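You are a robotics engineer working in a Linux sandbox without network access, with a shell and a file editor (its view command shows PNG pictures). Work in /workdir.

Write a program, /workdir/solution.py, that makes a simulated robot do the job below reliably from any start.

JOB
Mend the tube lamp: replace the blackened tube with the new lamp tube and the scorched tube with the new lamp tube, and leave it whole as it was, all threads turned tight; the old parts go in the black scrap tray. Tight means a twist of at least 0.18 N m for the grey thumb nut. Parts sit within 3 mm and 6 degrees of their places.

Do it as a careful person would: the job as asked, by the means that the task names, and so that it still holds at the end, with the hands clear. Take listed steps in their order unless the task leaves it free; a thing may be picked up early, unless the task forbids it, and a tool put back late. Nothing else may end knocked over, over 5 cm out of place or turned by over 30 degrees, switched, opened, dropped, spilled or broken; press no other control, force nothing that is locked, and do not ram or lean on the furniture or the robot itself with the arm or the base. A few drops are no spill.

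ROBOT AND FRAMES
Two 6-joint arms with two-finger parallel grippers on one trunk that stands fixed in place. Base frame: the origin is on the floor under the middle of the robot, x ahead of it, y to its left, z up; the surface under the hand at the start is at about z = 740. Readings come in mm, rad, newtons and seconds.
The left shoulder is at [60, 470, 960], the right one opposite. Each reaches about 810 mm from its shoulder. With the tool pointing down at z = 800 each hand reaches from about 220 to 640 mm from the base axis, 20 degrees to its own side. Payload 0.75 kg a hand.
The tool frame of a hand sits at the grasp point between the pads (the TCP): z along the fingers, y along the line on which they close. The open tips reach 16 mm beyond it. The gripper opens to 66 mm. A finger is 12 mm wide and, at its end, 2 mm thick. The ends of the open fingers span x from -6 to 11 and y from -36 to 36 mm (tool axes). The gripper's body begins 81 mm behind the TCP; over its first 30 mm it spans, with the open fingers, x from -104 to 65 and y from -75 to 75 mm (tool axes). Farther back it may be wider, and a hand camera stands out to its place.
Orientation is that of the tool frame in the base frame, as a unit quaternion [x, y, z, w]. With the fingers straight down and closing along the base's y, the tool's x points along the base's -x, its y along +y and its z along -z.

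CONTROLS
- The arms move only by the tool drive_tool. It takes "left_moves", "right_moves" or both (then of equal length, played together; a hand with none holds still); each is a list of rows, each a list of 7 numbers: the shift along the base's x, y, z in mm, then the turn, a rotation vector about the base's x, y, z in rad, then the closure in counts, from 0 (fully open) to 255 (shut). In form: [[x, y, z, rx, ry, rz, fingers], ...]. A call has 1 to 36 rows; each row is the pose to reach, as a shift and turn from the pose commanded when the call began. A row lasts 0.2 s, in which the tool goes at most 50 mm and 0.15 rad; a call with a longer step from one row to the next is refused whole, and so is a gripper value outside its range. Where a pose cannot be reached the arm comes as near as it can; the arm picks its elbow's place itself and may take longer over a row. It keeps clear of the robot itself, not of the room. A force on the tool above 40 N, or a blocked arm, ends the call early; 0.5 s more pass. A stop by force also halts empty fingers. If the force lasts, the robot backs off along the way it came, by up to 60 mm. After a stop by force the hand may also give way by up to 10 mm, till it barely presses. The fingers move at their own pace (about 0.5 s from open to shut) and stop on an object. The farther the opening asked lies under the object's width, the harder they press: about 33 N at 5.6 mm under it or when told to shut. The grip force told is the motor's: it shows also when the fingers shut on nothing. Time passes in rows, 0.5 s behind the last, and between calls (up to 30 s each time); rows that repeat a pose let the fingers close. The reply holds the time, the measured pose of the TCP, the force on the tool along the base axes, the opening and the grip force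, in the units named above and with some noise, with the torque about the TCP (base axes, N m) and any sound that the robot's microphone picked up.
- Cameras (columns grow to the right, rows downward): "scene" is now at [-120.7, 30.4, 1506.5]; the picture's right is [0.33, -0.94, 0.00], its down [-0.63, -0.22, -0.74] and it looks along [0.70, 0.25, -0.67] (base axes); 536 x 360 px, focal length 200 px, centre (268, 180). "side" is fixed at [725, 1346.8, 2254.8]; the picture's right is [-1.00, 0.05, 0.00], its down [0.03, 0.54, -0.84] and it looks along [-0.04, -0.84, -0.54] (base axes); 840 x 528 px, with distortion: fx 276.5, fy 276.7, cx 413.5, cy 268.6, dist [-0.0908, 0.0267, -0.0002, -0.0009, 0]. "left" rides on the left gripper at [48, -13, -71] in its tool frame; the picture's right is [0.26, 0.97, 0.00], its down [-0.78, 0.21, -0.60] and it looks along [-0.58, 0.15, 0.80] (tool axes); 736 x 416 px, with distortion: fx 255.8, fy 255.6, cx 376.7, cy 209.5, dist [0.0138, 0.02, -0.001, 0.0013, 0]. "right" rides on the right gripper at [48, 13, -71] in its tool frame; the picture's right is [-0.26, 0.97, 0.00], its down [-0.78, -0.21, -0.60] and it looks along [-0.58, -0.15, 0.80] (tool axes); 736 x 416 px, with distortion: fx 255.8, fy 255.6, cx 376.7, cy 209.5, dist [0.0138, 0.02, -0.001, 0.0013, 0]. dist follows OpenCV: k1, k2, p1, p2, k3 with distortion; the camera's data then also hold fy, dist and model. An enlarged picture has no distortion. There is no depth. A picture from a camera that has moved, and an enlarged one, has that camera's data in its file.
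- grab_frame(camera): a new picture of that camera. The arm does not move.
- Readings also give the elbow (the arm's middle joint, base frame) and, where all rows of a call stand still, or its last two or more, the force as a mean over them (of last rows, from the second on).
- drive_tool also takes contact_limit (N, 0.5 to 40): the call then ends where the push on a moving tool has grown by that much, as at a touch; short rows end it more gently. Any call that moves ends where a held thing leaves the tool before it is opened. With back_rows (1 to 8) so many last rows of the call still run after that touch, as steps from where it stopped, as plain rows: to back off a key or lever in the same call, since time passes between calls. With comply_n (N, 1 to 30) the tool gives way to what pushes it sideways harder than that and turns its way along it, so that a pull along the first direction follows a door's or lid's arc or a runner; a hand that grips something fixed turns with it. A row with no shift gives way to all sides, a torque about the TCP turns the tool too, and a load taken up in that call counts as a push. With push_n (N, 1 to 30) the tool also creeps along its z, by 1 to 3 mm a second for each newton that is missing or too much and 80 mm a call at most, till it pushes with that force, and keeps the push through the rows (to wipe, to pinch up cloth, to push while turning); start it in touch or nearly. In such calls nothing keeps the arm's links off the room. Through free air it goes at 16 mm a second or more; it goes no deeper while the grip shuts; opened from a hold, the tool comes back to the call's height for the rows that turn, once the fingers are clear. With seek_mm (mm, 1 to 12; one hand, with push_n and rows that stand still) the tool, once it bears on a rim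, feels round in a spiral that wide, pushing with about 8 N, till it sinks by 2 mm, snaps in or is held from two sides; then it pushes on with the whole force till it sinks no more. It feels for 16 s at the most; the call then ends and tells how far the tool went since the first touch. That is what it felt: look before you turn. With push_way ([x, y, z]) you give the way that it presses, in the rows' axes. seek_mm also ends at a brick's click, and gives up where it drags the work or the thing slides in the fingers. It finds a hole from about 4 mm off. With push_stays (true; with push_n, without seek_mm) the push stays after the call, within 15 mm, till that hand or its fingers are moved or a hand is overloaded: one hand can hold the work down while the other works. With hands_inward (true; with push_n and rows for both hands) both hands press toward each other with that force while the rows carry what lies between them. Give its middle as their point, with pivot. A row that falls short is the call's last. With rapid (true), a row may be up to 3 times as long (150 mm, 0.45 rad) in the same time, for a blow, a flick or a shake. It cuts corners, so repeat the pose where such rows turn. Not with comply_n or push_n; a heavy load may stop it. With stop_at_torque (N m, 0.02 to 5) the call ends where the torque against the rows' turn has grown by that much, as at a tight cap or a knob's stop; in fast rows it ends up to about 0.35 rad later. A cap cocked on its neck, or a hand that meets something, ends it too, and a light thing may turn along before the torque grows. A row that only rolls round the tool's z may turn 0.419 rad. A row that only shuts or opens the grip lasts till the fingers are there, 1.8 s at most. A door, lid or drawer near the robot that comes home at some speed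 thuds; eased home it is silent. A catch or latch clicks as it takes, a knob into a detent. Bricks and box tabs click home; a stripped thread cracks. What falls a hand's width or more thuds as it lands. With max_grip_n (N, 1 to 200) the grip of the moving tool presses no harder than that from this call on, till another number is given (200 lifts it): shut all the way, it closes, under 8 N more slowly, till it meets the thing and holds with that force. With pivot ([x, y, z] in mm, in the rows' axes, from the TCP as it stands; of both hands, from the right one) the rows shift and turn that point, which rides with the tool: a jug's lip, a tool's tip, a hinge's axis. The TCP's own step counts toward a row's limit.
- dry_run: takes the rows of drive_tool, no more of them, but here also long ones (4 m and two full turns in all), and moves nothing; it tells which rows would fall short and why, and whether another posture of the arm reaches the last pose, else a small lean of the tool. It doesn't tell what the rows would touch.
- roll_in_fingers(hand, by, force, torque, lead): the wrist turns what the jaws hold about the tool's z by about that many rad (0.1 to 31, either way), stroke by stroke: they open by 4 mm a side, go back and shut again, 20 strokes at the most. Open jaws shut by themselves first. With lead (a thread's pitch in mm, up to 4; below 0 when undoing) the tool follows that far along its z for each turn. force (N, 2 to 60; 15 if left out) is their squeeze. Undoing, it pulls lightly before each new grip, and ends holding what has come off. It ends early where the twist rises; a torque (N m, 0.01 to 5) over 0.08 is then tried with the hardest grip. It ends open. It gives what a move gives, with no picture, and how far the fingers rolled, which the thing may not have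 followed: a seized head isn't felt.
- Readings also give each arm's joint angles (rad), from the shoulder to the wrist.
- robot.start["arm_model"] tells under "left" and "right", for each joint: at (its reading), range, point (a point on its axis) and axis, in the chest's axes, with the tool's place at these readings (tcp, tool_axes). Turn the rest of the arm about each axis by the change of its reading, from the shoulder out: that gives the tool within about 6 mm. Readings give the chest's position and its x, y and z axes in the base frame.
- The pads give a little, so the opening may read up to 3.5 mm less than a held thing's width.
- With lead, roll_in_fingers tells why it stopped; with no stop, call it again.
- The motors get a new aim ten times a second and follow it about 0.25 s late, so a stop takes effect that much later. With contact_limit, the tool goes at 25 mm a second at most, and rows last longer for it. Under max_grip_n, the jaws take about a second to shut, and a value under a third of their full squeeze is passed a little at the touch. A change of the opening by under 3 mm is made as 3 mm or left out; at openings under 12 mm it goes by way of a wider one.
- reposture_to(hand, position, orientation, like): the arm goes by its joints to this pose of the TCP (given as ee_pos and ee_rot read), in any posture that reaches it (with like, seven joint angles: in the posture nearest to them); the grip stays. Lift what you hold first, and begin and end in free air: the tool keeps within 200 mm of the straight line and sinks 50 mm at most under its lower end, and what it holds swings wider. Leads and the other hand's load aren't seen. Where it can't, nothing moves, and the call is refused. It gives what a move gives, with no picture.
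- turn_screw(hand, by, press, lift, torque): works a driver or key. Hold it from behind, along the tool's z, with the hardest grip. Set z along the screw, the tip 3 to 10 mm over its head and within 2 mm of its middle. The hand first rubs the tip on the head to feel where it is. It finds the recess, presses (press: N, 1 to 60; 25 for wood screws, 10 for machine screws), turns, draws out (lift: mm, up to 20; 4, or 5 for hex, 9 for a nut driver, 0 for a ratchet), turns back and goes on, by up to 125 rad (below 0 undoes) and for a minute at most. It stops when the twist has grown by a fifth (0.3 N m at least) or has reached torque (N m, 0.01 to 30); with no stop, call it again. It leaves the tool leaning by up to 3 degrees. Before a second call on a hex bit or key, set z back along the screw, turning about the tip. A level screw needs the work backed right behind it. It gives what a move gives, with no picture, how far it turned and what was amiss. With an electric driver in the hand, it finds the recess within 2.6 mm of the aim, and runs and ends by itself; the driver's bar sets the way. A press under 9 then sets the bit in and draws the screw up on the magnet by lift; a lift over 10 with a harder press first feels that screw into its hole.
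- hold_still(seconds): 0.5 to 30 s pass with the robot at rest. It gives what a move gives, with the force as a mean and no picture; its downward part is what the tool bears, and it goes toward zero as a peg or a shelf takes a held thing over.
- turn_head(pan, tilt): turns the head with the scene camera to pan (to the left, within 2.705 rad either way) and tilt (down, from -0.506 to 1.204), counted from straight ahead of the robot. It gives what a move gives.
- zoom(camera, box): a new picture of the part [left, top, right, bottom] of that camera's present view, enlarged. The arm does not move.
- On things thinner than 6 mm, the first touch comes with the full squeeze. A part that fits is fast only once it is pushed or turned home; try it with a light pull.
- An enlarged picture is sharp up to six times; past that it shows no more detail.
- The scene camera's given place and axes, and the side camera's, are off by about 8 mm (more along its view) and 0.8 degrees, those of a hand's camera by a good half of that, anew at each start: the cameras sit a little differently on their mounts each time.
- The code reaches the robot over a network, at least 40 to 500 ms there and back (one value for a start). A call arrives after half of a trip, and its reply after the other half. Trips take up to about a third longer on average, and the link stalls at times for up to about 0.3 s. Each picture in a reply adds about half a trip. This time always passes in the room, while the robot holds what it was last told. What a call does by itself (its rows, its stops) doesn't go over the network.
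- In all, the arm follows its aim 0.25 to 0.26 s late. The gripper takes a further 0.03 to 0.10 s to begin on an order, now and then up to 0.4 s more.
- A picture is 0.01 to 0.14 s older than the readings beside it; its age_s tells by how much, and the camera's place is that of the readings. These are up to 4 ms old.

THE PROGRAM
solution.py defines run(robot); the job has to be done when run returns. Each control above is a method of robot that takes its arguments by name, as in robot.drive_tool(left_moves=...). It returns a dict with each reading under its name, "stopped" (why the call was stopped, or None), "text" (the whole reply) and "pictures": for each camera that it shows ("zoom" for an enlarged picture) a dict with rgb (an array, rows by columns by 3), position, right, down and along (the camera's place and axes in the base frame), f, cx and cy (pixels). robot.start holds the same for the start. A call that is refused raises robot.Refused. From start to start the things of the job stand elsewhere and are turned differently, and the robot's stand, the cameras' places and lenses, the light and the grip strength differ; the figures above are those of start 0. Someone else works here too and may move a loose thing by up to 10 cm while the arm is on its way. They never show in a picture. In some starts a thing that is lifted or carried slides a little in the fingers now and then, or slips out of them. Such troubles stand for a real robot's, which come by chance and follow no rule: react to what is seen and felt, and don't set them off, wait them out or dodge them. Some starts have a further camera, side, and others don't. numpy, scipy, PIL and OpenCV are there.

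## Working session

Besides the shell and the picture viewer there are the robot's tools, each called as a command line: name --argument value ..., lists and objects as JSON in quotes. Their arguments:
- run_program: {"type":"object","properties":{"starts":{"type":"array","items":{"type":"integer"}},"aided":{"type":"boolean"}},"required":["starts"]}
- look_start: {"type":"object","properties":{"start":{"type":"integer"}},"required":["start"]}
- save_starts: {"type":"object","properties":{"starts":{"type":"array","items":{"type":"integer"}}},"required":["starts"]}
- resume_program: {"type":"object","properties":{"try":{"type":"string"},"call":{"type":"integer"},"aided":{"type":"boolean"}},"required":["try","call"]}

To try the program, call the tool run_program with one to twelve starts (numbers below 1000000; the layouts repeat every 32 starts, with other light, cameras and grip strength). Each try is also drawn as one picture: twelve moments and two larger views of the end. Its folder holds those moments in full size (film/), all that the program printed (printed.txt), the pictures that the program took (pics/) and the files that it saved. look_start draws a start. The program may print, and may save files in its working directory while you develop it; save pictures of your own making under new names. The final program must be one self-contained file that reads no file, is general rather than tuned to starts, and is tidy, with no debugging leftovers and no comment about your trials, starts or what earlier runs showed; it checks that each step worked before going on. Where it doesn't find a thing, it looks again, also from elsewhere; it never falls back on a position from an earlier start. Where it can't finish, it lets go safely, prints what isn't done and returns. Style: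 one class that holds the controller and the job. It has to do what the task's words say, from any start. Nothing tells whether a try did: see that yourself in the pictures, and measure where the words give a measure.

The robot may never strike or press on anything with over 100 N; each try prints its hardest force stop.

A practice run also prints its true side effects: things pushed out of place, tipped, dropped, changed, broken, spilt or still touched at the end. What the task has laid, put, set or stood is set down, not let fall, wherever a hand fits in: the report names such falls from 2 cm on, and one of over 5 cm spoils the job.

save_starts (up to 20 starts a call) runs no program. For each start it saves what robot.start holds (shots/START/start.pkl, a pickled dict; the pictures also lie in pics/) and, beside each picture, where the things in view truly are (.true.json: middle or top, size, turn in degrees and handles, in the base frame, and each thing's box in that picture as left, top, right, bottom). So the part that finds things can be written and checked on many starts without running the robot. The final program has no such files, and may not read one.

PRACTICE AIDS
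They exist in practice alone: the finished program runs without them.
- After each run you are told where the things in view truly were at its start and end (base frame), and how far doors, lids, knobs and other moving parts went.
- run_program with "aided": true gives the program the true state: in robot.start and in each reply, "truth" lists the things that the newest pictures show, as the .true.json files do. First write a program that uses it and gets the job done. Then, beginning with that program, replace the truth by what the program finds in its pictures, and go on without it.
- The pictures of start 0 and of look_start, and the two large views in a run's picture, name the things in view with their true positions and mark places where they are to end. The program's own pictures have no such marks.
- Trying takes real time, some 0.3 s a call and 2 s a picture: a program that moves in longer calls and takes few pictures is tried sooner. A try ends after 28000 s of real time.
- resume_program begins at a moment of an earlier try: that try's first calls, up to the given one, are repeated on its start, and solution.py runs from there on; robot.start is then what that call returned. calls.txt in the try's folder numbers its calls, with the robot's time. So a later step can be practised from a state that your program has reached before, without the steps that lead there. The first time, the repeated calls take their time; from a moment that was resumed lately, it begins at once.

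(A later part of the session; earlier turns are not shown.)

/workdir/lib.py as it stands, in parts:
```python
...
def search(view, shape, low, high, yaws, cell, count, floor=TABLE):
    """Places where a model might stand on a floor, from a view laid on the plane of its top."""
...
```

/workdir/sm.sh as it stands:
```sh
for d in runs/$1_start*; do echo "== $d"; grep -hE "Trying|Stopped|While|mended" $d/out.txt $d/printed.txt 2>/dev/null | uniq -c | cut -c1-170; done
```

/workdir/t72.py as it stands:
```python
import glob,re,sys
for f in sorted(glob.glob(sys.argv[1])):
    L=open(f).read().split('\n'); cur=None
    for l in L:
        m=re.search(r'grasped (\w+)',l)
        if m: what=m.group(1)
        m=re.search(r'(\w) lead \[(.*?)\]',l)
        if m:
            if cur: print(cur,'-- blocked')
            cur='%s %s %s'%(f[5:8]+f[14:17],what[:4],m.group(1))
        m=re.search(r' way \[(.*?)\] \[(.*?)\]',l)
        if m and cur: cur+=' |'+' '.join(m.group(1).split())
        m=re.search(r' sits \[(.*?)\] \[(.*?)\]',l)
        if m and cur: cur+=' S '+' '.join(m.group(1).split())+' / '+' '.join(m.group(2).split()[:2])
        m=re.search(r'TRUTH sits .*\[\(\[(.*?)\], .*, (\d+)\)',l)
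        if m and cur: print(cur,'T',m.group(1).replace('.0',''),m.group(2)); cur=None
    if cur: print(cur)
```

run_program --starts '[258,203,293,319,288,289,292,295,296,297,300,305]' --aided true

```text
start 258: the program ran to its end; ended at 1466 s after 783 calls; force stops 0; side effects: none; picture: runs/057_start258/film.png
truly, at the start (base frame, mm): tube lamp middle [377.0, 173.0, 799.0], turned -93.0 degrees; lamp hood middle [345.0, 174.0, 851.0], turned -93.0 degrees; lamp tube middle [398.0, 477.0, 762.0], turned -90.0 degrees; lamp tube middle [398.0, 419.0, 762.0], turned -90.0 degrees; grey thumb nut middle [351.0, 296.0, 855.0], turned -93.0 degrees; grey thumb nut middle [338.0, 52.0, 855.0], turned -93.0 degrees; black scrap tray top [423.0, -295.0, 744.0], turned -120.0 degrees; blue tube tray middle [401.0, 448.0, 752.0], turned -90.0 degrees; black scrap tray middle [423.0, -295.0, 755.0], turned -120.0 degrees; tube lamp leaflet middle [680.0, 130.0, 873.0], turned -86.0 degrees
truly, at the end (base frame, mm): tube lamp middle [370.0, 175.0, 799.0], turned -92.0 degrees; lamp hood middle [336.0, 176.0, 851.0], turned -93.0 degrees; lamp tube middle [362.0, 251.0, 806.0], turned -92.0 degrees; lamp tube middle [357.0, 151.0, 806.0], turned -92.0 degrees; grey thumb nut middle [342.0, 298.0, 855.0], turned 62.0 degrees; grey thumb nut middle [332.0, 55.0, 855.0], turned 34.0 degrees; blackened tube middle [437.0, -271.0, 753.0], turned -120.0 degrees; scorched tube middle [411.0, -316.0, 753.0], turned -120.0 degrees; black scrap tray top [423.0, -295.0, 744.0], turned -120.0 degrees; blue tube tray middle [401.0, 448.0, 752.0], turned -90.0 degrees; black scrap tray middle [423.0, -295.0, 755.0], turned -120.0 degrees
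truly, parts that move: pink mailer left inner wall turns from 90 (shut) to 0 (open) degrees: 0 at the start, 0 to 0 on the way, 0 at the end

start 203: the program ran to its end; ended at 1742 s after 809 calls; force stops 0; side effects: none; picture: runs/057_start203/film.png
truly, at the start (base frame, mm): tube lamp middle [465.0, 119.0, 799.0], turned -142.0 degrees; lamp hood middle [444.0, 145.0, 851.0], turned -142.0 degrees; lamp tube middle [525.0, 524.0, 762.0], turned -104.0 degrees; lamp tube middle [510.0, 468.0, 762.0], turned -104.0 degrees; grey thumb nut middle [541.0, 220.0, 855.0], turned -142.0 degrees; grey thumb nut middle [348.0, 70.0, 855.0], turned -142.0 degrees; black scrap tray top [532.0, -279.0, 744.0], turned -103.0 degrees; black scrap tray middle [532.0, -279.0, 755.0], turned -103.0 degrees; blue tube tray middle [521.0, 495.0, 752.0], turned -104.0 degrees
truly, at the end (base frame, mm): tube lamp middle [462.0, 125.0, 799.0], turned -145.0 degrees; lamp hood middle [443.0, 152.0, 851.0], turned -145.0 degrees; lamp tube middle [517.0, 178.0, 806.0], turned -145.0 degrees; lamp tube middle [435.0, 120.0, 806.0], turned -145.0 degrees; grey thumb nut middle [543.0, 222.0, 855.0], turned 15.0 degrees; grey thumb nut middle [344.0, 81.0, 855.0], turned 14.0 degrees; blackened tube middle [543.0, -257.0, 753.0], turned 77.0 degrees; scorched tube middle [528.0, -304.0, 753.0], turned 77.0 degrees; black scrap tray top [532.0, -279.0, 744.0], turned -103.0 degrees; blue tube tray middle [521.0, 495.0, 752.0], turned -104.0 degrees
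truly, parts that move: pink mailer left inner wall turns from 90 (shut) to 0 (open) degrees: 0 at the start, 0 to 0 on the way, 0 at the end

start 293: the program ran to its end; ended at 1576 s after 830 calls; force stops 0; side effects: none; picture: runs/057_start293/film.png
truly, at the start (base frame, mm): tube lamp middle [446.0, 111.0, 799.0], turned -72.0 degrees; lamp hood middle [415.0, 101.0, 851.0], turned -72.0 degrees; lamp tube middle [471.0, 531.0, 762.0], turned -74.0 degrees; lamp tube middle [487.0, 476.0, 762.0], turned -74.0 degrees; grey thumb nut middle [376.0, 217.0, 855.0], turned -72.0 degrees; grey thumb nut middle [453.0, -15.0, 855.0], turned -72.0 degrees; black scrap tray top [527.0, -261.0, 744.0], turned -98.0 degrees; black scrap tray middle [527.0, -261.0, 755.0], turned -98.0 degrees
truly, at the end (base frame, mm): tube lamp middle [449.0, 109.0, 799.0], turned -77.0 degrees; lamp hood middle [416.0, 101.0, 851.0], turned -77.0 degrees; lamp tube middle [422.0, 180.0, 806.0], turned -77.0 degrees; lamp tube middle [443.0, 82.0, 806.0], turned -77.0 degrees; grey thumb nut middle [390.0, 221.0, 855.0], turned 72.0 degrees; grey thumb nut middle [443.0, -17.0, 855.0], turned 77.0 degrees; blackened tube middle [528.0, -238.0, 753.0], turned 83.0 degrees; scorched tube middle [523.0, -286.0, 753.0], turned 83.0 degrees; black scrap tray top [527.0, -261.0, 744.0], turned -98.0 degrees; blue tube tray middle [482.0, 504.0, 752.0], turned -74.0 degrees
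truly, parts that move: pink mailer left inner wall turns from 90 (shut) to 0 (open) degrees: 0 at the start, 0 to 0 on the way, 0 at the end

start 319: the program ran to its end; ended at 1808 s after 869 calls; force stops 0; side effects: none; picture: runs/057_start319/film.png
truly, at the start (base frame, mm): tube lamp middle [431.0, 17.0, 799.0], turned -98.0 degrees; lamp hood middle [398.0, 22.0, 851.0], turned -98.0 degrees; lamp tube middle [459.0, 372.0, 762.0], turned -102.0 degrees; lamp tube middle [447.0, 315.0, 762.0], turned -102.0 degrees; grey thumb nut middle [415.0, 143.0, 855.0], turned -98.0 degrees; grey thumb nut middle [381.0, -99.0, 855.0], turned -98.0 degrees; black scrap tray top [372.0, -457.0, 744.0], turned -92.0 degrees; blue tube tray middle [456.0, 343.0, 752.0], turned -102.0 degrees; black scrap tray middle [372.0, -457.0, 755.0], turned -92.0 degrees
truly, at the end (base frame, mm): tube lamp middle [425.0, 12.0, 799.0], turned -101.0 degrees; lamp hood middle [393.0, 19.0, 851.0], turned -101.0 degrees; lamp tube middle [428.0, 88.0, 806.0], turned -101.0 degrees; lamp tube middle [409.0, -11.0, 806.0], turned -101.0 degrees; grey thumb nut middle [415.0, 138.0, 855.0], turned 58.0 degrees; grey thumb nut middle [370.0, -102.0, 855.0], turned 50.0 degrees; blackened tube middle [372.0, -435.0, 753.0], turned -95.0 degrees; scorched tube middle [372.0, -482.0, 753.0], turned -100.0 degrees; black scrap tray top [372.0, -457.0, 744.0], turned -92.0 degrees; black scrap tray middle [372.0, -457.0, 755.0], turned -92.0 degrees; blue tube tray middle [456.0, 343.0, 752.0], turned -102.0 degrees
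truly, parts that move: pink mailer left inner wall turns from 90 (shut) to 0 (open) degrees: 0 at the start, 0 to 0 on the way, 0 at the end

start 288: the program ran to its end; ended at 1678 s after 769 calls; force stops 0; side effects: none; picture: runs/057_start288/film.png
truly, at the start (base frame, mm): tube lamp middle [444.0, 79.0, 799.0], turned -109.0 degrees; lamp hood middle [413.0, 90.0, 851.0], turned -109.0 degrees; lamp tube middle [414.0, 632.0, 762.0], turned -89.0 degrees; lamp tube middle [415.0, 574.0, 762.0], turned -89.0 degrees; grey thumb nut middle [452.0, 205.0, 855.0], turned -109.0 degrees; grey thumb nut middle [374.0, -26.0, 855.0], turned -109.0 degrees; black scrap tray top [549.0, -220.0, 744.0], turned -63.0 degrees; black scrap tray middle [549.0, -220.0, 755.0], turned -63.0 degrees
truly, at the end (base frame, mm): tube lamp middle [439.0, 73.0, 799.0], turned -107.0 degrees; lamp hood middle [407.0, 83.0, 851.0], turned -107.0 degrees; grey thumb nut middle [443.0, 200.0, 855.0], turned 40.0 degrees; grey thumb nut middle [371.0, -34.0, 855.0], turned 46.0 degrees; blackened tube middle [542.0, -199.0, 753.0], turned 117.0 degrees; scorched tube middle [569.0, -240.0, 753.0], turned 117.0 degrees; black scrap tray top [550.0, -220.0, 744.0], turned -63.0 degrees; blue tube tray middle [418.0, 603.0, 752.0], turned -89.0 degrees

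start 289: the program ran to its end; ended at 1685 s after 866 calls; force stops 0; side effects: none; picture: runs/057_start289/film.png
truly, at the start (base frame, mm): tube lamp middle [412.0, 66.0, 799.0], turned -87.0 degrees; lamp hood middle [379.0, 65.0, 851.0], turned -87.0 degrees; lamp tube middle [381.0, 483.0, 762.0], turned -99.0 degrees; lamp tube middle [372.0, 426.0, 762.0], turned -99.0 degrees; grey thumb nut middle [374.0, 187.0, 855.0], turned -87.0 degrees; grey thumb nut middle [385.0, -57.0, 855.0], turned -87.0 degrees; black scrap tray top [518.0, -381.0, 744.0], turned -114.0 degrees
truly, at the end (base frame, mm): tube lamp middle [410.0, 61.0, 799.0], turned -91.0 degrees; lamp hood middle [377.0, 62.0, 851.0], turned -91.0 degrees; lamp tube middle [399.0, 137.0, 806.0], turned -91.0 degrees; lamp tube middle [398.0, 37.0, 806.0], turned -91.0 degrees; grey thumb nut middle [378.0, 184.0, 855.0], turned 62.0 degrees; grey thumb nut middle [375.0, -60.0, 855.0], turned 71.0 degrees; blackened tube middle [528.0, -360.0, 753.0], turned 66.0 degrees; scorched tube middle [509.0, -403.0, 753.0], turned 66.0 degrees; black scrap tray top [518.0, -381.0, 744.0], turned -114.0 degrees; blue tube tray middle [380.0, 454.0, 752.0], turned -99.0 degrees; black scrap tray middle [518.0, -381.0, 755.0], turned -114.0 degrees
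truly, parts that move: pink mailer left inner wall turns from 90 (shut) to 0 (open) degrees: 0 at the start, 0 to 0 on the way, 0 at the end

start 292: the program ran to its end; ended at 1677 s after 809 calls; force stops 0; side effects: none; picture: runs/057_start292/film.png
truly, at the start (base frame, mm): tube lamp middle [420.0, 34.0, 799.0], turned -89.0 degrees; lamp hood middle [387.0, 34.0, 851.0], turned -89.0 degrees; lamp tube middle [443.0, 624.0, 762.0], turned -122.0 degrees; lamp tube middle [412.0, 575.0, 762.0], turned -122.0 degrees; grey thumb nut middle [384.0, 156.0, 855.0], turned -89.0 degrees; grey thumb nut middle [389.0, -88.0, 855.0], turned -89.0 degrees; black scrap tray top [484.0, -189.0, 744.0], turned -91.0 degrees; black scrap tray middle [484.0, -189.0, 755.0], turned -91.0 degrees
truly, at the end (base frame, mm): tube lamp middle [421.0, 38.0, 799.0], turned -87.0 degrees; lamp hood middle [388.0, 35.0, 851.0], turned -87.0 degrees; lamp tube middle [405.0, 112.0, 806.0], turned -87.0 degrees; grey thumb nut middle [380.0, 158.0, 855.0], turned 67.0 degrees; grey thumb nut middle [395.0, -86.0, 855.0], turned 46.0 degrees; blackened tube middle [488.0, -164.0, 753.0], turned 89.0 degrees; scorched tube middle [486.0, -213.0, 753.0], turned 89.0 degrees; black scrap tray top [484.0, -189.0, 744.0], turned -91.0 degrees; blue tube tray middle [430.0, 598.0, 752.0], turned -122.0 degrees

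start 295: the program ran to its end; ended at 1625 s after 789 calls; force stops 0; side effects: none; picture: runs/057_start295/film.png
truly, at the start (base frame, mm): tube lamp middle [462.0, -77.0, 799.0], turned -89.0 degrees; lamp hood middle [429.0, -78.0, 851.0], turned -89.0 degrees; lamp tube middle [468.0, 530.0, 762.0], turned -107.0 degrees; lamp tube middle [451.0, 475.0, 762.0], turned -107.0 degrees; grey thumb nut middle [427.0, 44.0, 855.0], turned -89.0 degrees; grey thumb nut middle [432.0, -200.0, 855.0], turned -89.0 degrees; black scrap tray top [525.0, -326.0, 744.0], turned -76.0 degrees; black scrap tray middle [525.0, -326.0, 755.0], turned -76.0 degrees
truly, at the end (base frame, mm): tube lamp middle [466.0, -75.0, 799.0], turned -88.0 degrees; lamp hood middle [432.0, -76.0, 851.0], turned -88.0 degrees; lamp tube middle [451.0, -1.0, 806.0], turned -88.0 degrees; lamp tube middle [455.0, -100.0, 806.0], turned -88.0 degrees; grey thumb nut middle [428.0, 46.0, 855.0], turned 43.0 degrees; grey thumb nut middle [438.0, -198.0, 855.0], turned 47.0 degrees; blackened tube middle [515.0, -294.0, 753.0], turned 103.0 degrees; scorched tube middle [528.0, -340.0, 753.0], turned 103.0 degrees; blue tube tray middle [463.0, 501.0, 752.0], turned -107.0 degrees
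truly, parts that move: pink mailer left inner wall turns from 90 (shut) to 0 (open) degrees: 0 at the start, 0 to 0 on the way, 0 at the end

start 296: the program ran to its end; ended at 1515 s after 805 calls; force stops 0; side effects: none; picture: runs/057_start296/film.png
truly, at the start (base frame, mm): tube lamp middle [380.0, -16.0, 799.0], turned -89.0 degrees; lamp hood middle [347.0, -16.0, 851.0], turned -89.0 degrees; lamp tube middle [428.0, 580.0, 762.0], turned -86.0 degrees; lamp tube middle [433.0, 522.0, 762.0], turned -86.0 degrees; grey thumb nut middle [346.0, 106.0, 855.0], turned -89.0 degrees; grey thumb nut middle [349.0, -138.0, 855.0], turned -89.0 degrees; black scrap tray top [501.0, -245.0, 744.0], turned -89.0 degrees; black scrap tray middle [501.0, -245.0, 755.0], turned -89.0 degrees
truly, at the end (base frame, mm): tube lamp middle [378.0, -15.0, 799.0], turned -91.0 degrees; lamp hood middle [344.0, -15.0, 851.0], turned -91.0 degrees; lamp tube middle [367.0, 60.0, 806.0], turned -91.0 degrees; lamp tube middle [366.0, -40.0, 806.0], turned -91.0 degrees; grey thumb nut middle [346.0, 107.0, 855.0], turned 39.0 degrees; grey thumb nut middle [343.0, -137.0, 855.0], turned 66.0 degrees; blackened tube middle [505.0, -221.0, 753.0], turned 91.0 degrees; scorched tube middle [507.0, -269.0, 753.0], turned 91.0 degrees; black scrap tray top [501.0, -245.0, 744.0], turned -89.0 degrees; blue tube tray middle [434.0, 551.0, 752.0], turned -86.0 degrees
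truly, parts that move: pink mailer left inner wall turns from 90 (shut) to 0 (open) degrees: 0 at the start, 0 to 0 on the way, 0 at the end

start 297: the program ran to its end; ended at 1652 s after 898 calls; force stops 0; side effects: none; picture: runs/057_start297/film.png
truly, at the start (base frame, mm): tube lamp middle [520.0, 271.0, 799.0], turned -104.0 degrees; lamp hood middle [488.0, 279.0, 851.0], turned -104.0 degrees; lamp tube middle [476.0, 584.0, 762.0], turned -104.0 degrees; lamp tube middle [462.0, 528.0, 762.0], turned -104.0 degrees; grey thumb nut middle [518.0, 397.0, 855.0], turned -104.0 degrees; grey thumb nut middle [458.0, 161.0, 855.0], turned -104.0 degrees; black scrap tray top [575.0, -228.0, 744.0], turned -64.0 degrees; blue tube tray middle [472.0, 555.0, 752.0], turned -104.0 degrees
truly, at the end (base frame, mm): tube lamp middle [516.0, 263.0, 799.0], turned -108.0 degrees; lamp hood middle [485.0, 274.0, 851.0], turned -108.0 degrees; grey thumb nut middle [447.0, 158.0, 855.0], turned 52.0 degrees; blackened tube middle [569.0, -211.0, 753.0], turned 116.0 degrees; scorched tube middle [590.0, -253.0, 753.0], turned 116.0 degrees; black scrap tray top [575.0, -228.0, 744.0], turned -64.0 degrees; blue tube tray middle [472.0, 555.0, 752.0], turned -104.0 degrees

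start 300: the program ran to its end; ended at 1673 s after 878 calls; force stops 0; side effects: none; picture: runs/057_start300/film.png
truly, at the start (base frame, mm): tube lamp middle [452.0, 67.0, 799.0], turned -101.0 degrees; lamp hood middle [420.0, 73.0, 851.0], turned -101.0 degrees; lamp tube middle [356.0, 536.0, 762.0], turned -105.0 degrees; lamp tube middle [341.0, 479.0, 762.0], turned -105.0 degrees; grey thumb nut middle [443.0, 193.0, 855.0], turned -101.0 degrees; grey thumb nut middle [397.0, -47.0, 855.0], turned -101.0 degrees; black scrap tray top [462.0, -279.0, 744.0], turned -77.0 degrees; black scrap tray middle [462.0, -279.0, 755.0], turned -77.0 degrees
truly, at the end (base frame, mm): tube lamp middle [445.0, 55.0, 799.0], turned -106.0 degrees; lamp hood middle [414.0, 65.0, 851.0], turned -106.0 degrees; lamp tube middle [455.0, 130.0, 806.0], turned -106.0 degrees; lamp tube middle [427.0, 34.0, 806.0], turned -106.0 degrees; grey thumb nut middle [447.0, 181.0, 855.0], turned 46.0 degrees; grey thumb nut middle [379.0, -53.0, 855.0], turned 28.0 degrees; blackened tube middle [454.0, -245.0, 753.0], turned 101.0 degrees; scorched tube middle [473.0, -301.0, 753.0], turned -78.0 degrees; black scrap tray top [461.0, -276.0, 744.0], turned -78.0 degrees; blue tube tray middle [352.0, 507.0, 752.0], turned -105.0 degrees; black scrap tray middle [461.0, -276.0, 755.0], turned -78.0 degrees

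start 305: the program ran to its end; ended at 1618 s after 851 calls; force stops 0; side effects: none; picture: runs/057_start305/film.png
truly, at the start (base frame, mm): tube lamp middle [492.0, 152.0, 799.0], turned -77.0 degrees; lamp hood middle [460.0, 145.0, 851.0], turned -77.0 degrees; lamp tube middle [469.0, 522.0, 762.0], turned -91.0 degrees; lamp tube middle [468.0, 464.0, 762.0], turned -91.0 degrees; grey thumb nut middle [433.0, 264.0, 855.0], turned -77.0 degrees; grey thumb nut middle [488.0, 26.0, 855.0], turned -77.0 degrees; black scrap tray top [392.0, -311.0, 744.0], turned -93.0 degrees; black scrap tray middle [392.0, -311.0, 755.0], turned -93.0 degrees; blue tube tray middle [472.0, 493.0, 752.0], turned -91.0 degrees
truly, at the end (base frame, mm): tube lamp middle [496.0, 146.0, 799.0], turned -83.0 degrees; lamp hood middle [463.0, 141.0, 851.0], turned -83.0 degrees; lamp tube middle [475.0, 218.0, 806.0], turned -83.0 degrees; lamp tube middle [488.0, 119.0, 806.0], turned -83.0 degrees; grey thumb nut middle [448.0, 262.0, 855.0], turned 61.0 degrees; grey thumb nut middle [480.0, 20.0, 855.0], turned 100.0 degrees; blackened tube middle [395.0, -291.0, 753.0], turned -93.0 degrees; scorched tube middle [394.0, -338.0, 753.0], turned -93.0 degrees; black scrap tray top [392.0, -311.0, 744.0], turned -93.0 degrees; blue tube tray middle [472.0, 493.0, 752.0], turned -91.0 degrees; black scrap tray middle [392.0, -311.0, 755.0], turned -93.0 degrees
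truly, parts that move: pink mailer left inner wall turns from 90 (shut) to 0 (open) degrees: 0 at the start, 0 to 0 on the way, 0 at the end
```

```bash
cd /workdir; bash sm.sh 057; python3 t72.py 'runs/057_start*/out.txt' | cut -c1-170
```

```text
== runs/057_start203
      1 The lamp is mended.
== runs/057_start258
      1 The lamp is mended.
== runs/057_start288
      1 The lamp is mended.
== runs/057_start289
      1 Trying again: the hood doesn't go down
      1 The lamp is mended.
== runs/057_start292
      1 The lamp is mended.
== runs/057_start293
      1 Trying again: the hood slipped out of the fingers
      1 The lamp is mended.
== runs/057_start295
      1 The lamp is mended.
== runs/057_start296
      1 The lamp is mended.
== runs/057_start297
      1 The lamp is mended.
== runs/057_start300
      1 The lamp is mended.
== runs/057_start305
      1 Trying again: the hood slipped out of the fingers
      1 Trying again: the nut has gone from its place
      1 The lamp is mended.
== runs/057_start319
      1 The lamp is mended.
057203 refl l |0.4 1.3 5.7 |0.1 1.3 5.6 |-1.8 1.7 2.5 |-1.6 -1.7 3.2 |-1.4 -0.9 -0.4 S -0.6 -0.5 -0.4 / 0. -0.2 T -0, -35, 20 0
057203 hood l |-0.2 0.2 21.3 |0.6 0.3 11. |-0.4 1. -0.3 S 0.5 -0.2 0.4 / 0.1 -0. T 1, -33, 52 0
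057258 refl l |-0.6 -0.3 4.5 |-0.7 -0.1 4.9 |-0.9 0.9 0.9 |-0.5 -1.1 2.4 |-0.2 -1. -0.5 S -0.6 -0.6 -0.2 / -0.3 0.1 T -1, -34, 20 0
057258 hood l |0.4 -0.3 23.2 |-1.3 -0.1 13. |0.5 0.4 0.1 S -0.1 -0.1 0.1 / -0. -0.1 T 1, -34, 52 0
057288 refl l |3.5 1.8 7.6 |4. 1.2 8.2 -- blocked
057288 refl l |1.4 0.3 5.4 |-1. 2. 6.2 |-1.1 2.2 2.1 |-0. -1. 1.8 |0.1 -0. -0.7 S 1.3 -1.4 0.7 / 0.6 -0.9 T 1, -34, 20 0
057288 hood l |0.7 -0.3 21.5 |0.6 -0.2 13. |0.8 -0. -0.1 S -0.1 0.1 -0.9 / 0.2 -0.1 T 1, -34, 52 0
057289 refl r |0.6 0.9 5.4 |-2.6 -1.3 6.2 |-2.4 -1.1 2.8 |-0.1 -1.4 2.6 |-0.6 -1. -0.6 S -0.4 -0.9 0. / 0.1 1.2 T 0, -34, 20 0
057289 hood r |-2.1 -1.5 26.7 -- blocked
057289 hood r |0.5 -2.4 26.6 -- blocked
057289 hood r |-0.5 0.4 25.9 -- blocked
057289 hood r |-1.1 -2. 30.5 -- blocked
057289 hood r |-0.5 -2.1 27.3 -- blocked
057289 hood r |-0.7 -0.7 30.7 -- blocked
057289 hood r |0.7 -0.5 22.7 |1.3 -0.8 11.2 |0.1 -0.2 -0.1 S -1. -0.5 -0. / 0.3 -0.2 T -0, -34, 52 0
057292 refl l |1.6 1. 5.3 |-1.3 1.7 5.4 |-1. 2.2 2.5 |0.5 -1. 2.6 |1.2 -0.5 -0.9 S 1.2 -0.3 0.3 / -0.2 -1. T 1, -34, 20 0
057292 hood l |-0.1 -0.8 20.4 |-1.3 -0.8 12.5 |-0.1 0.4 -0.3 S -0.2 0.4 -0.2 / -0.2 -0.2 T 1, -33, 52 0
057293 refl l |1.1 1.5 6.4 |-0.7 1.4 5.5 |-0.5 1.1 2.6 |-0.3 -1.2 2.3 |0.6 -1. -0.5 S 0.6 -0.3 -0.1 / -0.3 -1.5 T 1, -34, 20 0
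057293 hood l |-1.1 -0.5 21.7 |0.5 -0.4 13.6 |0.3 -0.3 0.1 S 0.3 -1. -0.2 / 0.4 0. T 1, -34, 52 0
057295 refl l |0.3 1.9 5.4 |-0.4 1.1 6.2 |-0.2 0.8 2. |-0.3 -1.7 2.8 |-0. -0.9 -0.6 S 0.2 -0.8 -0.1 / 0.1 0.5 T -0, -34, 20 0
057295 hood l |-0.1 -0.3 21.5 |-1. -0.3 10.1 |-0.9 0.1 -0.8 S 0.5 -0.1 -0.6 / 0.5 0.4 T -1, -33, 52 0
057296 refl r |0.5 1. 5. |-1.4 1.9 3.8 |-1.4 1.6 2.5 |-1.2 -1.2 2.8 |-0.8 -0.9 -0.7 S -3.4 -0.3 -2.2 / -1.4 -0.1 T -0, -34, 20 0
057296 hood l |-0.1 0. 20.3 |-0.3 0.1 13.9 |0.2 0.9 0.1 S 0.9 -0.4 0.1 / -0.1 0.1 T -1, -33, 52 0
057297 refl l |0.1 0.4 4.3 |-0.4 0.4 4. |-0.5 1.1 1.5 |-0.4 -1.4 2.6 |0.2 -0.8 -0.6 S -0.3 -0.8 -0.3 / -0.5 0.3 T -0, -34, 20 0
057297 hood l |-0.4 -1.1 26. -- blocked
057297 hood l |-0.6 -0.2 24.8 -- blocked
057297 hood l |-0.1 -1.3 24.3 |1. -2.1 12.8 |0.1 -1.4 -0.4 S -0.7 1. -0.4 / 0.4 0.1 T -0, -33, 52 0
057300 refl l |0.7 0.2 5. |-0.5 0.4 4.7 |-0.2 0.8 2.4 |-0.4 -1.4 3. |0.6 -0.8 -0.2 S 0.3 -0.8 1. / -0.5 -1. T 1, -34, 20 0
057300 hood l |-1. -0.3 21. -- blocked
057300 hood l |-0.9 -0.5 21.5 |-1.1 -0.2 12.2 |-0.7 -0.2 -0. S -1. 0. -0.2 / 0.2 -0. T -0, -34, 52 0
057305 refl r |-0.2 1.2 5.5 |-1.9 1.9 5.2 |-1.6 0.3 2.8 |-1.5 -1.1 3. |-1.7 -0.6 -0.8 S -0.9 -0.8 0.3 / -0.1 1.1 T -0, -35, 20 0
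057305 hood r |0.5 -0.1 21. |0.3 -0.1 12.1 |-0.4 -0. -0.3 S -1.1 -0.5 -0.2 / 0.3 -0.4 T 1, -35, 52 0
057319 refl r |0.7 1.1 5.9 |-1.8 1.6 6.1 |-1.4 0.6 2.6 |0.3 -1. 2.3 |-1. -0.8 -0.7 S -1.2 -0.7 -0.2 / 0.3 1.2 T -1, -34, 20 0
057319 hood r |1.2 -0.5 25.8 -- blocked
057319 hood r |1.6 -0.7 25.1 -- blocked
057319 hood r |0.7 -1.3 20.9 |1.2 -1.4 10.8 |-0.2 -1.3 -0.5 S -0.6 0.5 -0.4 / 0.1 -0. T 0, -33, 52 0
```

```bash
cd /workdir && for s in 289 297 300 319; do echo == $s; grep -h " ends \[" runs/057_start$s/out.txt | cut -c1-110; done; python3 - <<'E'
import glob,re
for f in sorted(glob.glob('runs/057_start*/out.txt')):
    L=open(f).read().split('\n'); seqs=[];cur=[]
    for l in L:
        m=re.search(r'(\w) tighten (\S+) twist (\S+) idle (\S+)',l)
        if m:
            if float(m.group(2))==8: cur=[m.group(1)]; seqs.append(cur)
            cur.append(float(m.group(3)))
    print(f[9:17],[(s[0],len(s)-1,s[-3:]) for s in seqs])
E
python3 t52.py 2>&1 | tail -5; head -20 t52.py
```

```text
== 289
[547] r way [-2.1 -1.5 26.7] [ 0.6 -2.2 -0.4] ends [22.2 31.3] t=1073 p=[ -0.   -1.4 164.1] F=[ 6.2 11.1 -1.5]
[557] r way [ 0.5 -2.4 26.6] [ 0.6 -2.3 -0.2] ends [21.9 31.5] t=1093 p=[  1.3  -2.3 163.8] F=[ 8.1 12.2 -2. ]
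[565] r way [-0.5  0.4 25.9] [-0.7  2.1 -0. ] ends [30.4 21.5] t=1110 p=[  2.8   0.9 162.9] F=[ 1.2 -0.7  7.4]
[574] r way [-1.1 -2.  30.5] [ 0.4 -0.2  0. ] ends [30.1 30.9] t=1129 p=[  0.4  -2.5 167.5] F=[ 7.7 12.7  0.5]
[582] r way [-0.5 -2.1 27.3] [ 0.4 -1.9 -0.1] ends [23.4 31.3] t=1147 p=[  0.1  -2.8 164.2] F=[1.7 4.4 4. ] Tz
[591] r way [-0.7 -0.7 30.7] [-0.1 -0.2  0.1] ends [30.2 31.2] t=1166 p=[  1.5  -0.9 167.5] F=[-3.5 -5.   6.3]
[628] r way [ 0.7 -0.5 22.7] [-0.2 -0.3 -0.1] ends [22.2 23.3] t=1245 p=[  3.    0.1 159.9] F=[ 9.5 13.  -1.8]
== 297
[544] l way [-0.4 -1.1 26. ] [0.2 2.2 0.3] ends [30.6 21.4] t=1046 p=[  1.8  -1.  161. ] F=[ 8.2 -8.9  0.1] Tz
[552] l way [-0.6 -0.2 24.8] [ 0.5  1.8 -0.2] ends [28.7 21. ] t=1064 p=[  1.1  -0.4 159.8] F=[ 7.9 -8.  -2.4]
[561] l way [-0.1 -1.3 24.3] [ 0.1 -0.   0.2] ends [24.2 24.3] t=1082 p=[ -0.2  -1.2 159.5] F=[ 7.3 -5.4 -2.4]
== 300
[553] l way [-1.  -0.3 21. ] [-0.7  3.6  0.1] ends [28.7 13.6] t=1094 p=[  3.3   0.5 155.7] F=[ 2.2 -2.2  0.4]
[562] l way [-0.9 -0.5 21.5] [ 0.2  0.3 -0.1] ends [22.2 20.8] t=1114 p=[  0.1  -0.5 156.6] F=[-0.6  0.5 -0.5]
== 319
[621] r way [ 1.2 -0.5 25.8] [ 0.1 -2.5 -0. ] ends [20.6 31.1] t=1291 p=[  1.6  -0.5 161.9] F=[ 9.7 12.4 -0.8]
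[628] r way [ 1.6 -0.7 25.1] [ 0.3 -2.8 -0. ] ends [19.3 31.1] t=1309 p=[  1.9  -0.9 161.2] F=[0.7 1.2 3.7] Tz
[637] r way [ 0.7 -1.3 20.9] [-0.3 -0.   0.2] ends [20.8 20.9] t=1329 p=[  3.2  -1.  156.9] F=[0.1 0.3 0.9] Tz
start203 [('l', 7, [0.33, 0.33, 0.34]), ('l', 29, [-0.03, 0.01, 0.03]), ('l', 10, [0.33, 0.39, 0.39])]
start258 [('l', 5, [0.37, 0.33, 0.34]), ('l', 6, [0.32, 0.32, 0.32])]
start288 [('l', 7, [0.31, 0.37, 0.34]), ('r', 5, [0.34, 0.34, 0.39])]
start289 [('l', 4, [0.31, 0.35, 0.37]), ('r', 3, [0.31, 0.36, 0.39])]
start292 [('l', 5, [0.31, 0.37, 0.3]), ('r', 4, [0.31, 0.3, 0.35])]
start293 [('l', 4, [0.33, 0.36, 0.35]), ('r', 18, [0.35, 0.39, 0.37])]
start295 [('l', 3, [0.3, 0.39, 0.43]), ('r', 4, [0.32, 0.34, 0.4])]
start296 [('l', 5, [0.31, 0.37, 0.42]), ('r', 9, [0.34, 0.35, 0.39])]
start297 [('l', 29, [0.05, 0.03, 0.05]), ('l', 29, [0.09, -0.02, 0.08]), ('l', 3, [0.32, 0.33, 0.37]), ('l', 5, [0.33, 0.36, 0.39])]
start300 [('l', 6, [0.32, 0.35, 0.39]), ('r', 12, [0.38, 0.36, 0.41])]
start305 [('l', 6, [0.35, 0.37, 0.41]), ('r', 4, [0.33, 0.36, 0.42])]
start319 [('l', 6, [0.39, 0.32, 0.33]), ('r', 5, [0.39, 0.39, 0.45])]
Traceback (most recent call last):
  File "/workdir/t52.py", line 2, in <module>
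    for f in sorted(glob.glob(sys.argv[1])):
                              ~~~~~~~~^^^
IndexError: list index out of range
import re,glob,sys
for f in sorted(glob.glob(sys.argv[1])):
    seq=[];mv=0
    for l in open(f):
        m=re.search(r'refine lamp.*moved \[ *(\S+) +(\S+)',l)
        if m: mv=(float(m[1])**2+float(m[2])**2)**.5
        m=re.search(r'push (\d+) \[ *(\S+) +(\S+) +(\S+?) *\].*F=\[ *(\S+) +(\S+)',l)
        if m: seq.append(f'{m[1]}:{float(m[3]):.1f}/{(float(m[5])**2+float(m[6])**2)**.5:.0f}N'+(f'(m{mv:.0f})' if mv>1.2 else ''))
        elif 'snap' in l: seq.append('SNAP')
        elif 'seated?' in l: seq.append('|')
    if seq: print(f[5:17],' '.join(seq)[:200])
```

```bash
cd /workdir && for s in 293 305; do n=$(grep -n "Trying again: the hood slipped" runs/057_start$s/out.txt | cut -d: -f1); sed -n "$((n-6)),$((n+14))p" runs/057_start$s/out.txt | cut -c1-170; echo; done; grep -h "TRUTH let go" runs/057_start*/out.txt | cut -c40-200
```

```text
  [218] l fix lamp share 0.94 sup 151 sc 104 cov 0.40 sp 0.3 moved [ 1.8  0.3 -0.9] [0.1 0.  0.2]
  [220] l fix lamp share 0.88 sup 123 sc 78 cov 0.32 sp 0.5 moved [ 0.1 -0.5  0. ] [ 0.  0. -0.]
  [222] l fix lamp share 0.83 sup 91 sc 59 cov 0.25 sp 0.5 moved [0.3 0.1 0.3] [-0.1  0.1 -0.3]
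[224] l closed in t=437 p=[-0.2  0.3  0.9] F=[  9.4 -10.9  -1.2] Tz=-0.03 w=40.5 f=0.1
[225] l grasped hood t=438 p=[  2.    0.2 134.1] F=[ 10.  -11.8  -0.2] Tz=-0.01 w=17.4 f=32.6
    <226> stopped in row 12 (left hand): the held thing left the tool; the commanded pose is now the measured one
Trying again: the hood slipped out of the fingers
  [241] l fix hood share 0.98 sup 116 sc 83 cov 0.46 sp 0.3 moved [ -0.5  -0.3 -39.7] [-0.3 -0.2 -0.2]
  [243] l fix hood share 0.95 sup 107 sc 75 cov 0.42 sp 0.3 moved [ 0.8 -0.2 -0. ] [0.  0.2 0.1]
  [245] l fix hood share 0.93 sup 93 sc 61 cov 0.37 sp 0.5 moved [-0.3 -0.2  0.6] [0.2 0.  0.2]
  [247] l fix hood share 0.97 sup 84 sc 55 cov 0.36 sp 0.5 moved [-0.2 -0.3  0.1] [ 0.   0.1 -0.2]
[247] l closed in t=473 p=[-0.6  0.2 -0.4] F=[ 1.2 -1.9  2.2] Tz=0.03 w=36.9 f=0.1
[248] l grasped hood t=474 p=[  2.2   0.2 135.2] F=[ 3.  -1.8  6.3] Tz=-0.02 w=17.4 f=33.2
  [250] l held hood share 0.82 sup 56 sc 36 cov 0.25 sp 0.5 moved [ 0.3 -0.1 -0.2] [-0.1  0.   0. ]
  [252] l held hood share 0.96 sup 64 sc 45 cov 0.28 sp 0.5 moved [-0.9 -0.2  0.1] [-0.1 -0.2  0.1]
[254] l down 1 t=488 p=[ 0.2 -0.3 -1. ] F=[-0.9  0.1  3.4] Tz=-0.02 w=17.4 f=32.8
[255] l down 4 t=489 p=[-0.2 -0.4 -0.9] F=[-1.5  1.2  9.3] Tz=0.0 w=17.4 f=33.1
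  [262] l fix lamp share 0.81 sup 177 sc 104 cov 0.33 sp 0.2 moved [-0.4  0.3 -0.1] [-0.1 -0.1  0.2]
  [264] l fix lamp share 0.82 sup 167 sc 103 cov 0.30 sp 0.2 moved [ 0.2  0.1 -0.1] [-0.   0.  -0.1]
  [266] l fix lamp share 0.84 sup 151 sc 93 cov 0.26 sp 0.2 moved [-0.  -0.1  0.2] [-0.  -0.  -0.1]
[268] l closed in t=521 p=[ 0.6 -0.2 -0.4] F=[ 0.1 -0.4 -4.2] Tz=-0.04 w=29.4 f=0.1

  [552] r fix hood share 0.92 sup 104 sc 72 cov 0.43 sp 0.9 moved [ 0.2  0.  -0.2] [-0.3 -0.1 -0.1]
  [554] r fix hood share 0.98 sup 98 sc 68 cov 0.40 sp 0.8 moved [-0.1 -0.5  0.1] [-0. -0. -0.]
  [556] r fix hood share 0.86 sup 68 sc 43 cov 0.31 sp 1.3 moved [0.6 0.5 0.1] [-0.1  0.2  0.1]
[557] r closed in t=1077 p=[-0.6 -0.5 -0.9] F=[-11.   -0.2   1.5] Tz=-0.05 w=39.2 f=0.1
[558] r grasped hood t=1078 p=[  3.1   1.  138.5] F=[-11.4  -1.7   1.5] Tz=-0.1 w=17.3 f=33.1
    <559> stopped in row 7 (right hand): the held thing left the tool; the commanded pose is now the measured one
Trying again: the hood slipped out of the fingers
  [574] r fix lamp share 0.93 sup 224 sc 144 cov 0.41 sp 0.4 moved [-0.1  0.2 -0.1] [-0.   0.1  0.1]
  [577] r fix hood share 0.98 sup 127 sc 91 cov 0.55 sp 0.7 moved [ -0.9   0.5 -43. ] [-0.3  0.1 -0.2]
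  [579] r fix hood share 0.91 sup 102 sc 71 cov 0.43 sp 0.9 moved [-0.5  0.   0.1] [ 0.1  0.1 -0.1]
  [581] r fix hood share 0.96 sup 96 sc 63 cov 0.40 sp 0.8 moved [-0.1 -0.1  0.1] [ 0.1 -0.  -0.1]
  [583] r fix hood share 0.90 sup 86 sc 57 cov 0.36 sp 1.0 moved [0.3 0.4 0.3] [-0.2  0.1 -0. ]
[585] r closed in t=1124 p=[ 0.6 -0.5 -0.2] F=[-10.9  -0.1   1.2] Tz=-0.12 w=38.9 f=0.1
[586] r grasped hood t=1126 p=[  3.5   1.  136.9] F=[ 1.5 -0.6  1.7] Tz=0.19 w=17.6 f=33.2
  [588] r held hood share 0.90 sup 56 sc 37 cov 0.25 sp 1.0 moved [ 0.3 -0.2 -0.2] [0.1 0.1 0.2]
  [590] r held hood share 0.86 sup 53 sc 35 cov 0.23 sp 1.1 moved [-0.1 -0.2  0. ] [ 0.1 -0.   0.2]
[595] r lead [-1.1 -0.6 37.5] t=1142 p=[  2.4  -0.5 174.6] F=[-1.8 -2.3 -0.7] Tz=-0.04 w=17.3 f=33.2
  [598] r held hood share 0.76 sup 47 sc 26 cov 0.21 sp 1.1 moved [-0.1 -0.2 -0.1] [0.1 0.2 0.1]
[598] r way [ 0.5 -0.1 21. ] [ 0.  -0.2 -0.1] ends [20.6 21.4] t=1152 p=[  3.7   0.1 158.2] F=[10.3 15.6 -2.8] Tz=0.1 w=17.3 f=32.8
[599] r way [ 0.3 -0.1 12.1] [ 0.1 -0.1 -0.1] short -1.9 t=1155 p=[  3.5   0.  149.3] F=[1.8 2.4 1.6] Tz=0.08 w=17.3 f=33.4
[600] r way [-0.4 -0.  -0.3] [0.1 0.3 0.1] short 2.7 t=1157 p=[  3.1   0.1 136.9] F=[1.6 0.9 5.5] Tz=0.08 w=17.3 f=33.2

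 -143.0) [([-75.0, -13.0, 7.0], -143.0, 90), ([-25.0, -12.0, 7.0], -143.0, 90), ([-245.0, -251.0, -37.0], -104.0, 90)]
 -143.0) [([-75.0, -12.0, 7.0], -143.0, 90), ([-25.0, -12.0, 7.0], -143.0, 90), ([25.0, -11.0, 7.0], -143.0, 90), ([75.0, -12.0, 7.0], -143.0, 90)]
 -92.0) [([-75.0, -12.0, 7.0], -92.0, 90), ([-25.0, -12.0, 7.0], -92.0, 90), ([-245.0, 15.0, -37.0], -90.0, 90)]
 -92.0) [([-75.0, -11.0, 7.0], -92.0, 90), ([-25.0, -11.0, 7.0], -92.0, 90), ([25.0, -12.0, 7.0], -92.0, 90), ([75.0, -12.0, 7.0], -92.0, 90)]
-107.0) [([-75.0, -11.0, 7.0], -107.0, 90), ([-25.0, -11.0, 7.0], -107.0, 90), ([-469.0, -172.0, -37.0], -89.0, 90), ([75.0, -10.0, 7.0], -107.0, 90)]
-109.0) [([-74.0, -12.0, 7.0], -109.0, 90), ([-25.0, -12.0, 7.0], -109.0, 90), ([25.0, -11.0, 7.0], -109.0, 90), ([75.0, -12.0, 7.0], -109.0, 90)]
-101.0) [([-74.0, -11.0, 7.0], -101.0, 90), ([-24.0, -11.0, 7.0], -101.0, 90), ([-323.0, -111.0, -37.0], -99.0, 90)]
-101.0) [([-74.0, -10.0, 7.0], -101.0, 90), ([-24.0, -11.0, 7.0], -101.0, 90), ([26.0, -11.0, 7.0], -101.0, 90), ([75.0, -11.0, 7.0], -101.0, 90)]
-109.0) [([-75.0, -11.0, 7.0], -109.0, 90), ([-25.0, -12.0, 7.0], -109.0, 90), ([-450.0, -207.0, -37.0], -122.0, 90), ([75.0, -12.0, 7.0], -109.0, 90)]
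-109.0) [([-75.0, -11.0, 7.0], -109.0, 90), ([-25.0, -12.0, 7.0], -109.0, 90), ([24.0, -12.0, 7.0], -109.0, 90), ([75.0, -12.0, 7.0], -109.0, 90)]
-103.0) [([-74.0, -11.0, 7.0], -103.0, 90), ([-25.0, -11.0, 7.0], -103.0, 90), ([-422.0, -56.0, -37.0], -74.0, 90), ([75.0, -11.0, 7.0], -103.0, 90)]
-103.0) [([-74.0, -11.0, 7.0], -103.0, 90), ([-25.0, -11.0, 7.0], -103.0, 90), ([25.0, -12.0, 7.0], -103.0, 90), ([75.0, -11.0, 7.0], -103.0, 90)]
-118.0) [([-74.0, -11.0, 7.0], -118.0, 90), ([-25.0, -11.0, 7.0], -118.0, 90), ([-439.0, -192.0, -37.0], -107.0, 90), ([75.0, -12.0, 7.0], -118.0, 90)]
-118.0) [([-74.0, -11.0, 7.0], -118.0, 90), ([-25.0, -11.0, 7.0], -118.0, 90), ([25.0, -11.0, 7.0], -118.0, 90), ([75.0, -12.0, 7.0], -118.0, 90)]
-118.0) [([-74.0, -11.0, 7.0], -118.0, 90), ([-25.0, -11.0, 7.0], -118.0, 90), ([-440.0, -189.0, -37.0], -86.0, 90), ([75.0, -11.0, 7.0], -118.0, 90)]
-118.0) [([-74.0, -11.0, 7.0], -118.0, 90), ([-25.0, -11.0, 7.0], -118.0, 90), ([25.0, -11.0, 7.0], -118.0, 90), ([75.0, -11.0, 7.0], -118.0, 90)]
 -100.0) [([-75.0, -11.0, 7.0], -100.0, 90), ([-24.0, -11.0, 7.0], -100.0, 90), ([-404.0, -46.0, -37.0], -104.0, 90)]
 -100.0) [([-75.0, -11.0, 7.0], -100.0, 90), ([-25.0, -12.0, 7.0], -100.0, 90), ([25.0, -11.0, 7.0], -100.0, 90), ([75.0, -11.0, 7.0], -100.0, 90)]
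-106.0) [([-75.0, -11.0, 7.0], -106.0, 90), ([-25.0, -11.0, 7.0], -106.0, 90), ([-368.0, -222.0, -37.0], -105.0, 90), ([75.0, -12.0, 7.0], -106.0, 90)]
-107.0) [([-75.0, -11.0, 7.0], -107.0, 90), ([-25.0, -12.0, 7.0], -107.0, 90), ([25.0, -11.0, 7.0], -107.0, 90), ([75.0, -12.0, 7.0], -107.0, 90)]
-101.0) [([-75.0, -11.0, 7.0], -101.0, 90), ([-25.0, -11.0, 7.0], -101.0, 90), ([-373.0, -21.0, -37.0], -91.0, 90), ([74.0, -11.0, 7.0], -101.0, 90)]
-101.0) [([-75.0, -12.0, 7.0], -101.0, 90), ([-25.0, -12.0, 7.0], -101.0, 90), ([25.0, -12.0, 7.0], -101.0, 90), ([75.0, -12.0, 7.0], -101.0, 90)]
-108.0) [([-75.0, -12.0, 7.0], -108.0, 90), ([-25.0, -11.0, 7.0], -108.0, 90), ([-284.0, -72.0, -37.0], -102.0, 90), ([75.0, -10.0, 7.0], -108.0, 90)]
-108.0) [([-75.0, -12.0, 7.0], -108.0, 90), ([-25.0, -11.0, 7.0], -108.0, 90), ([26.0, -11.0, 7.0], -108.0, 90), ([75.0, -10.0, 7.0], -108.0, 90)]
```

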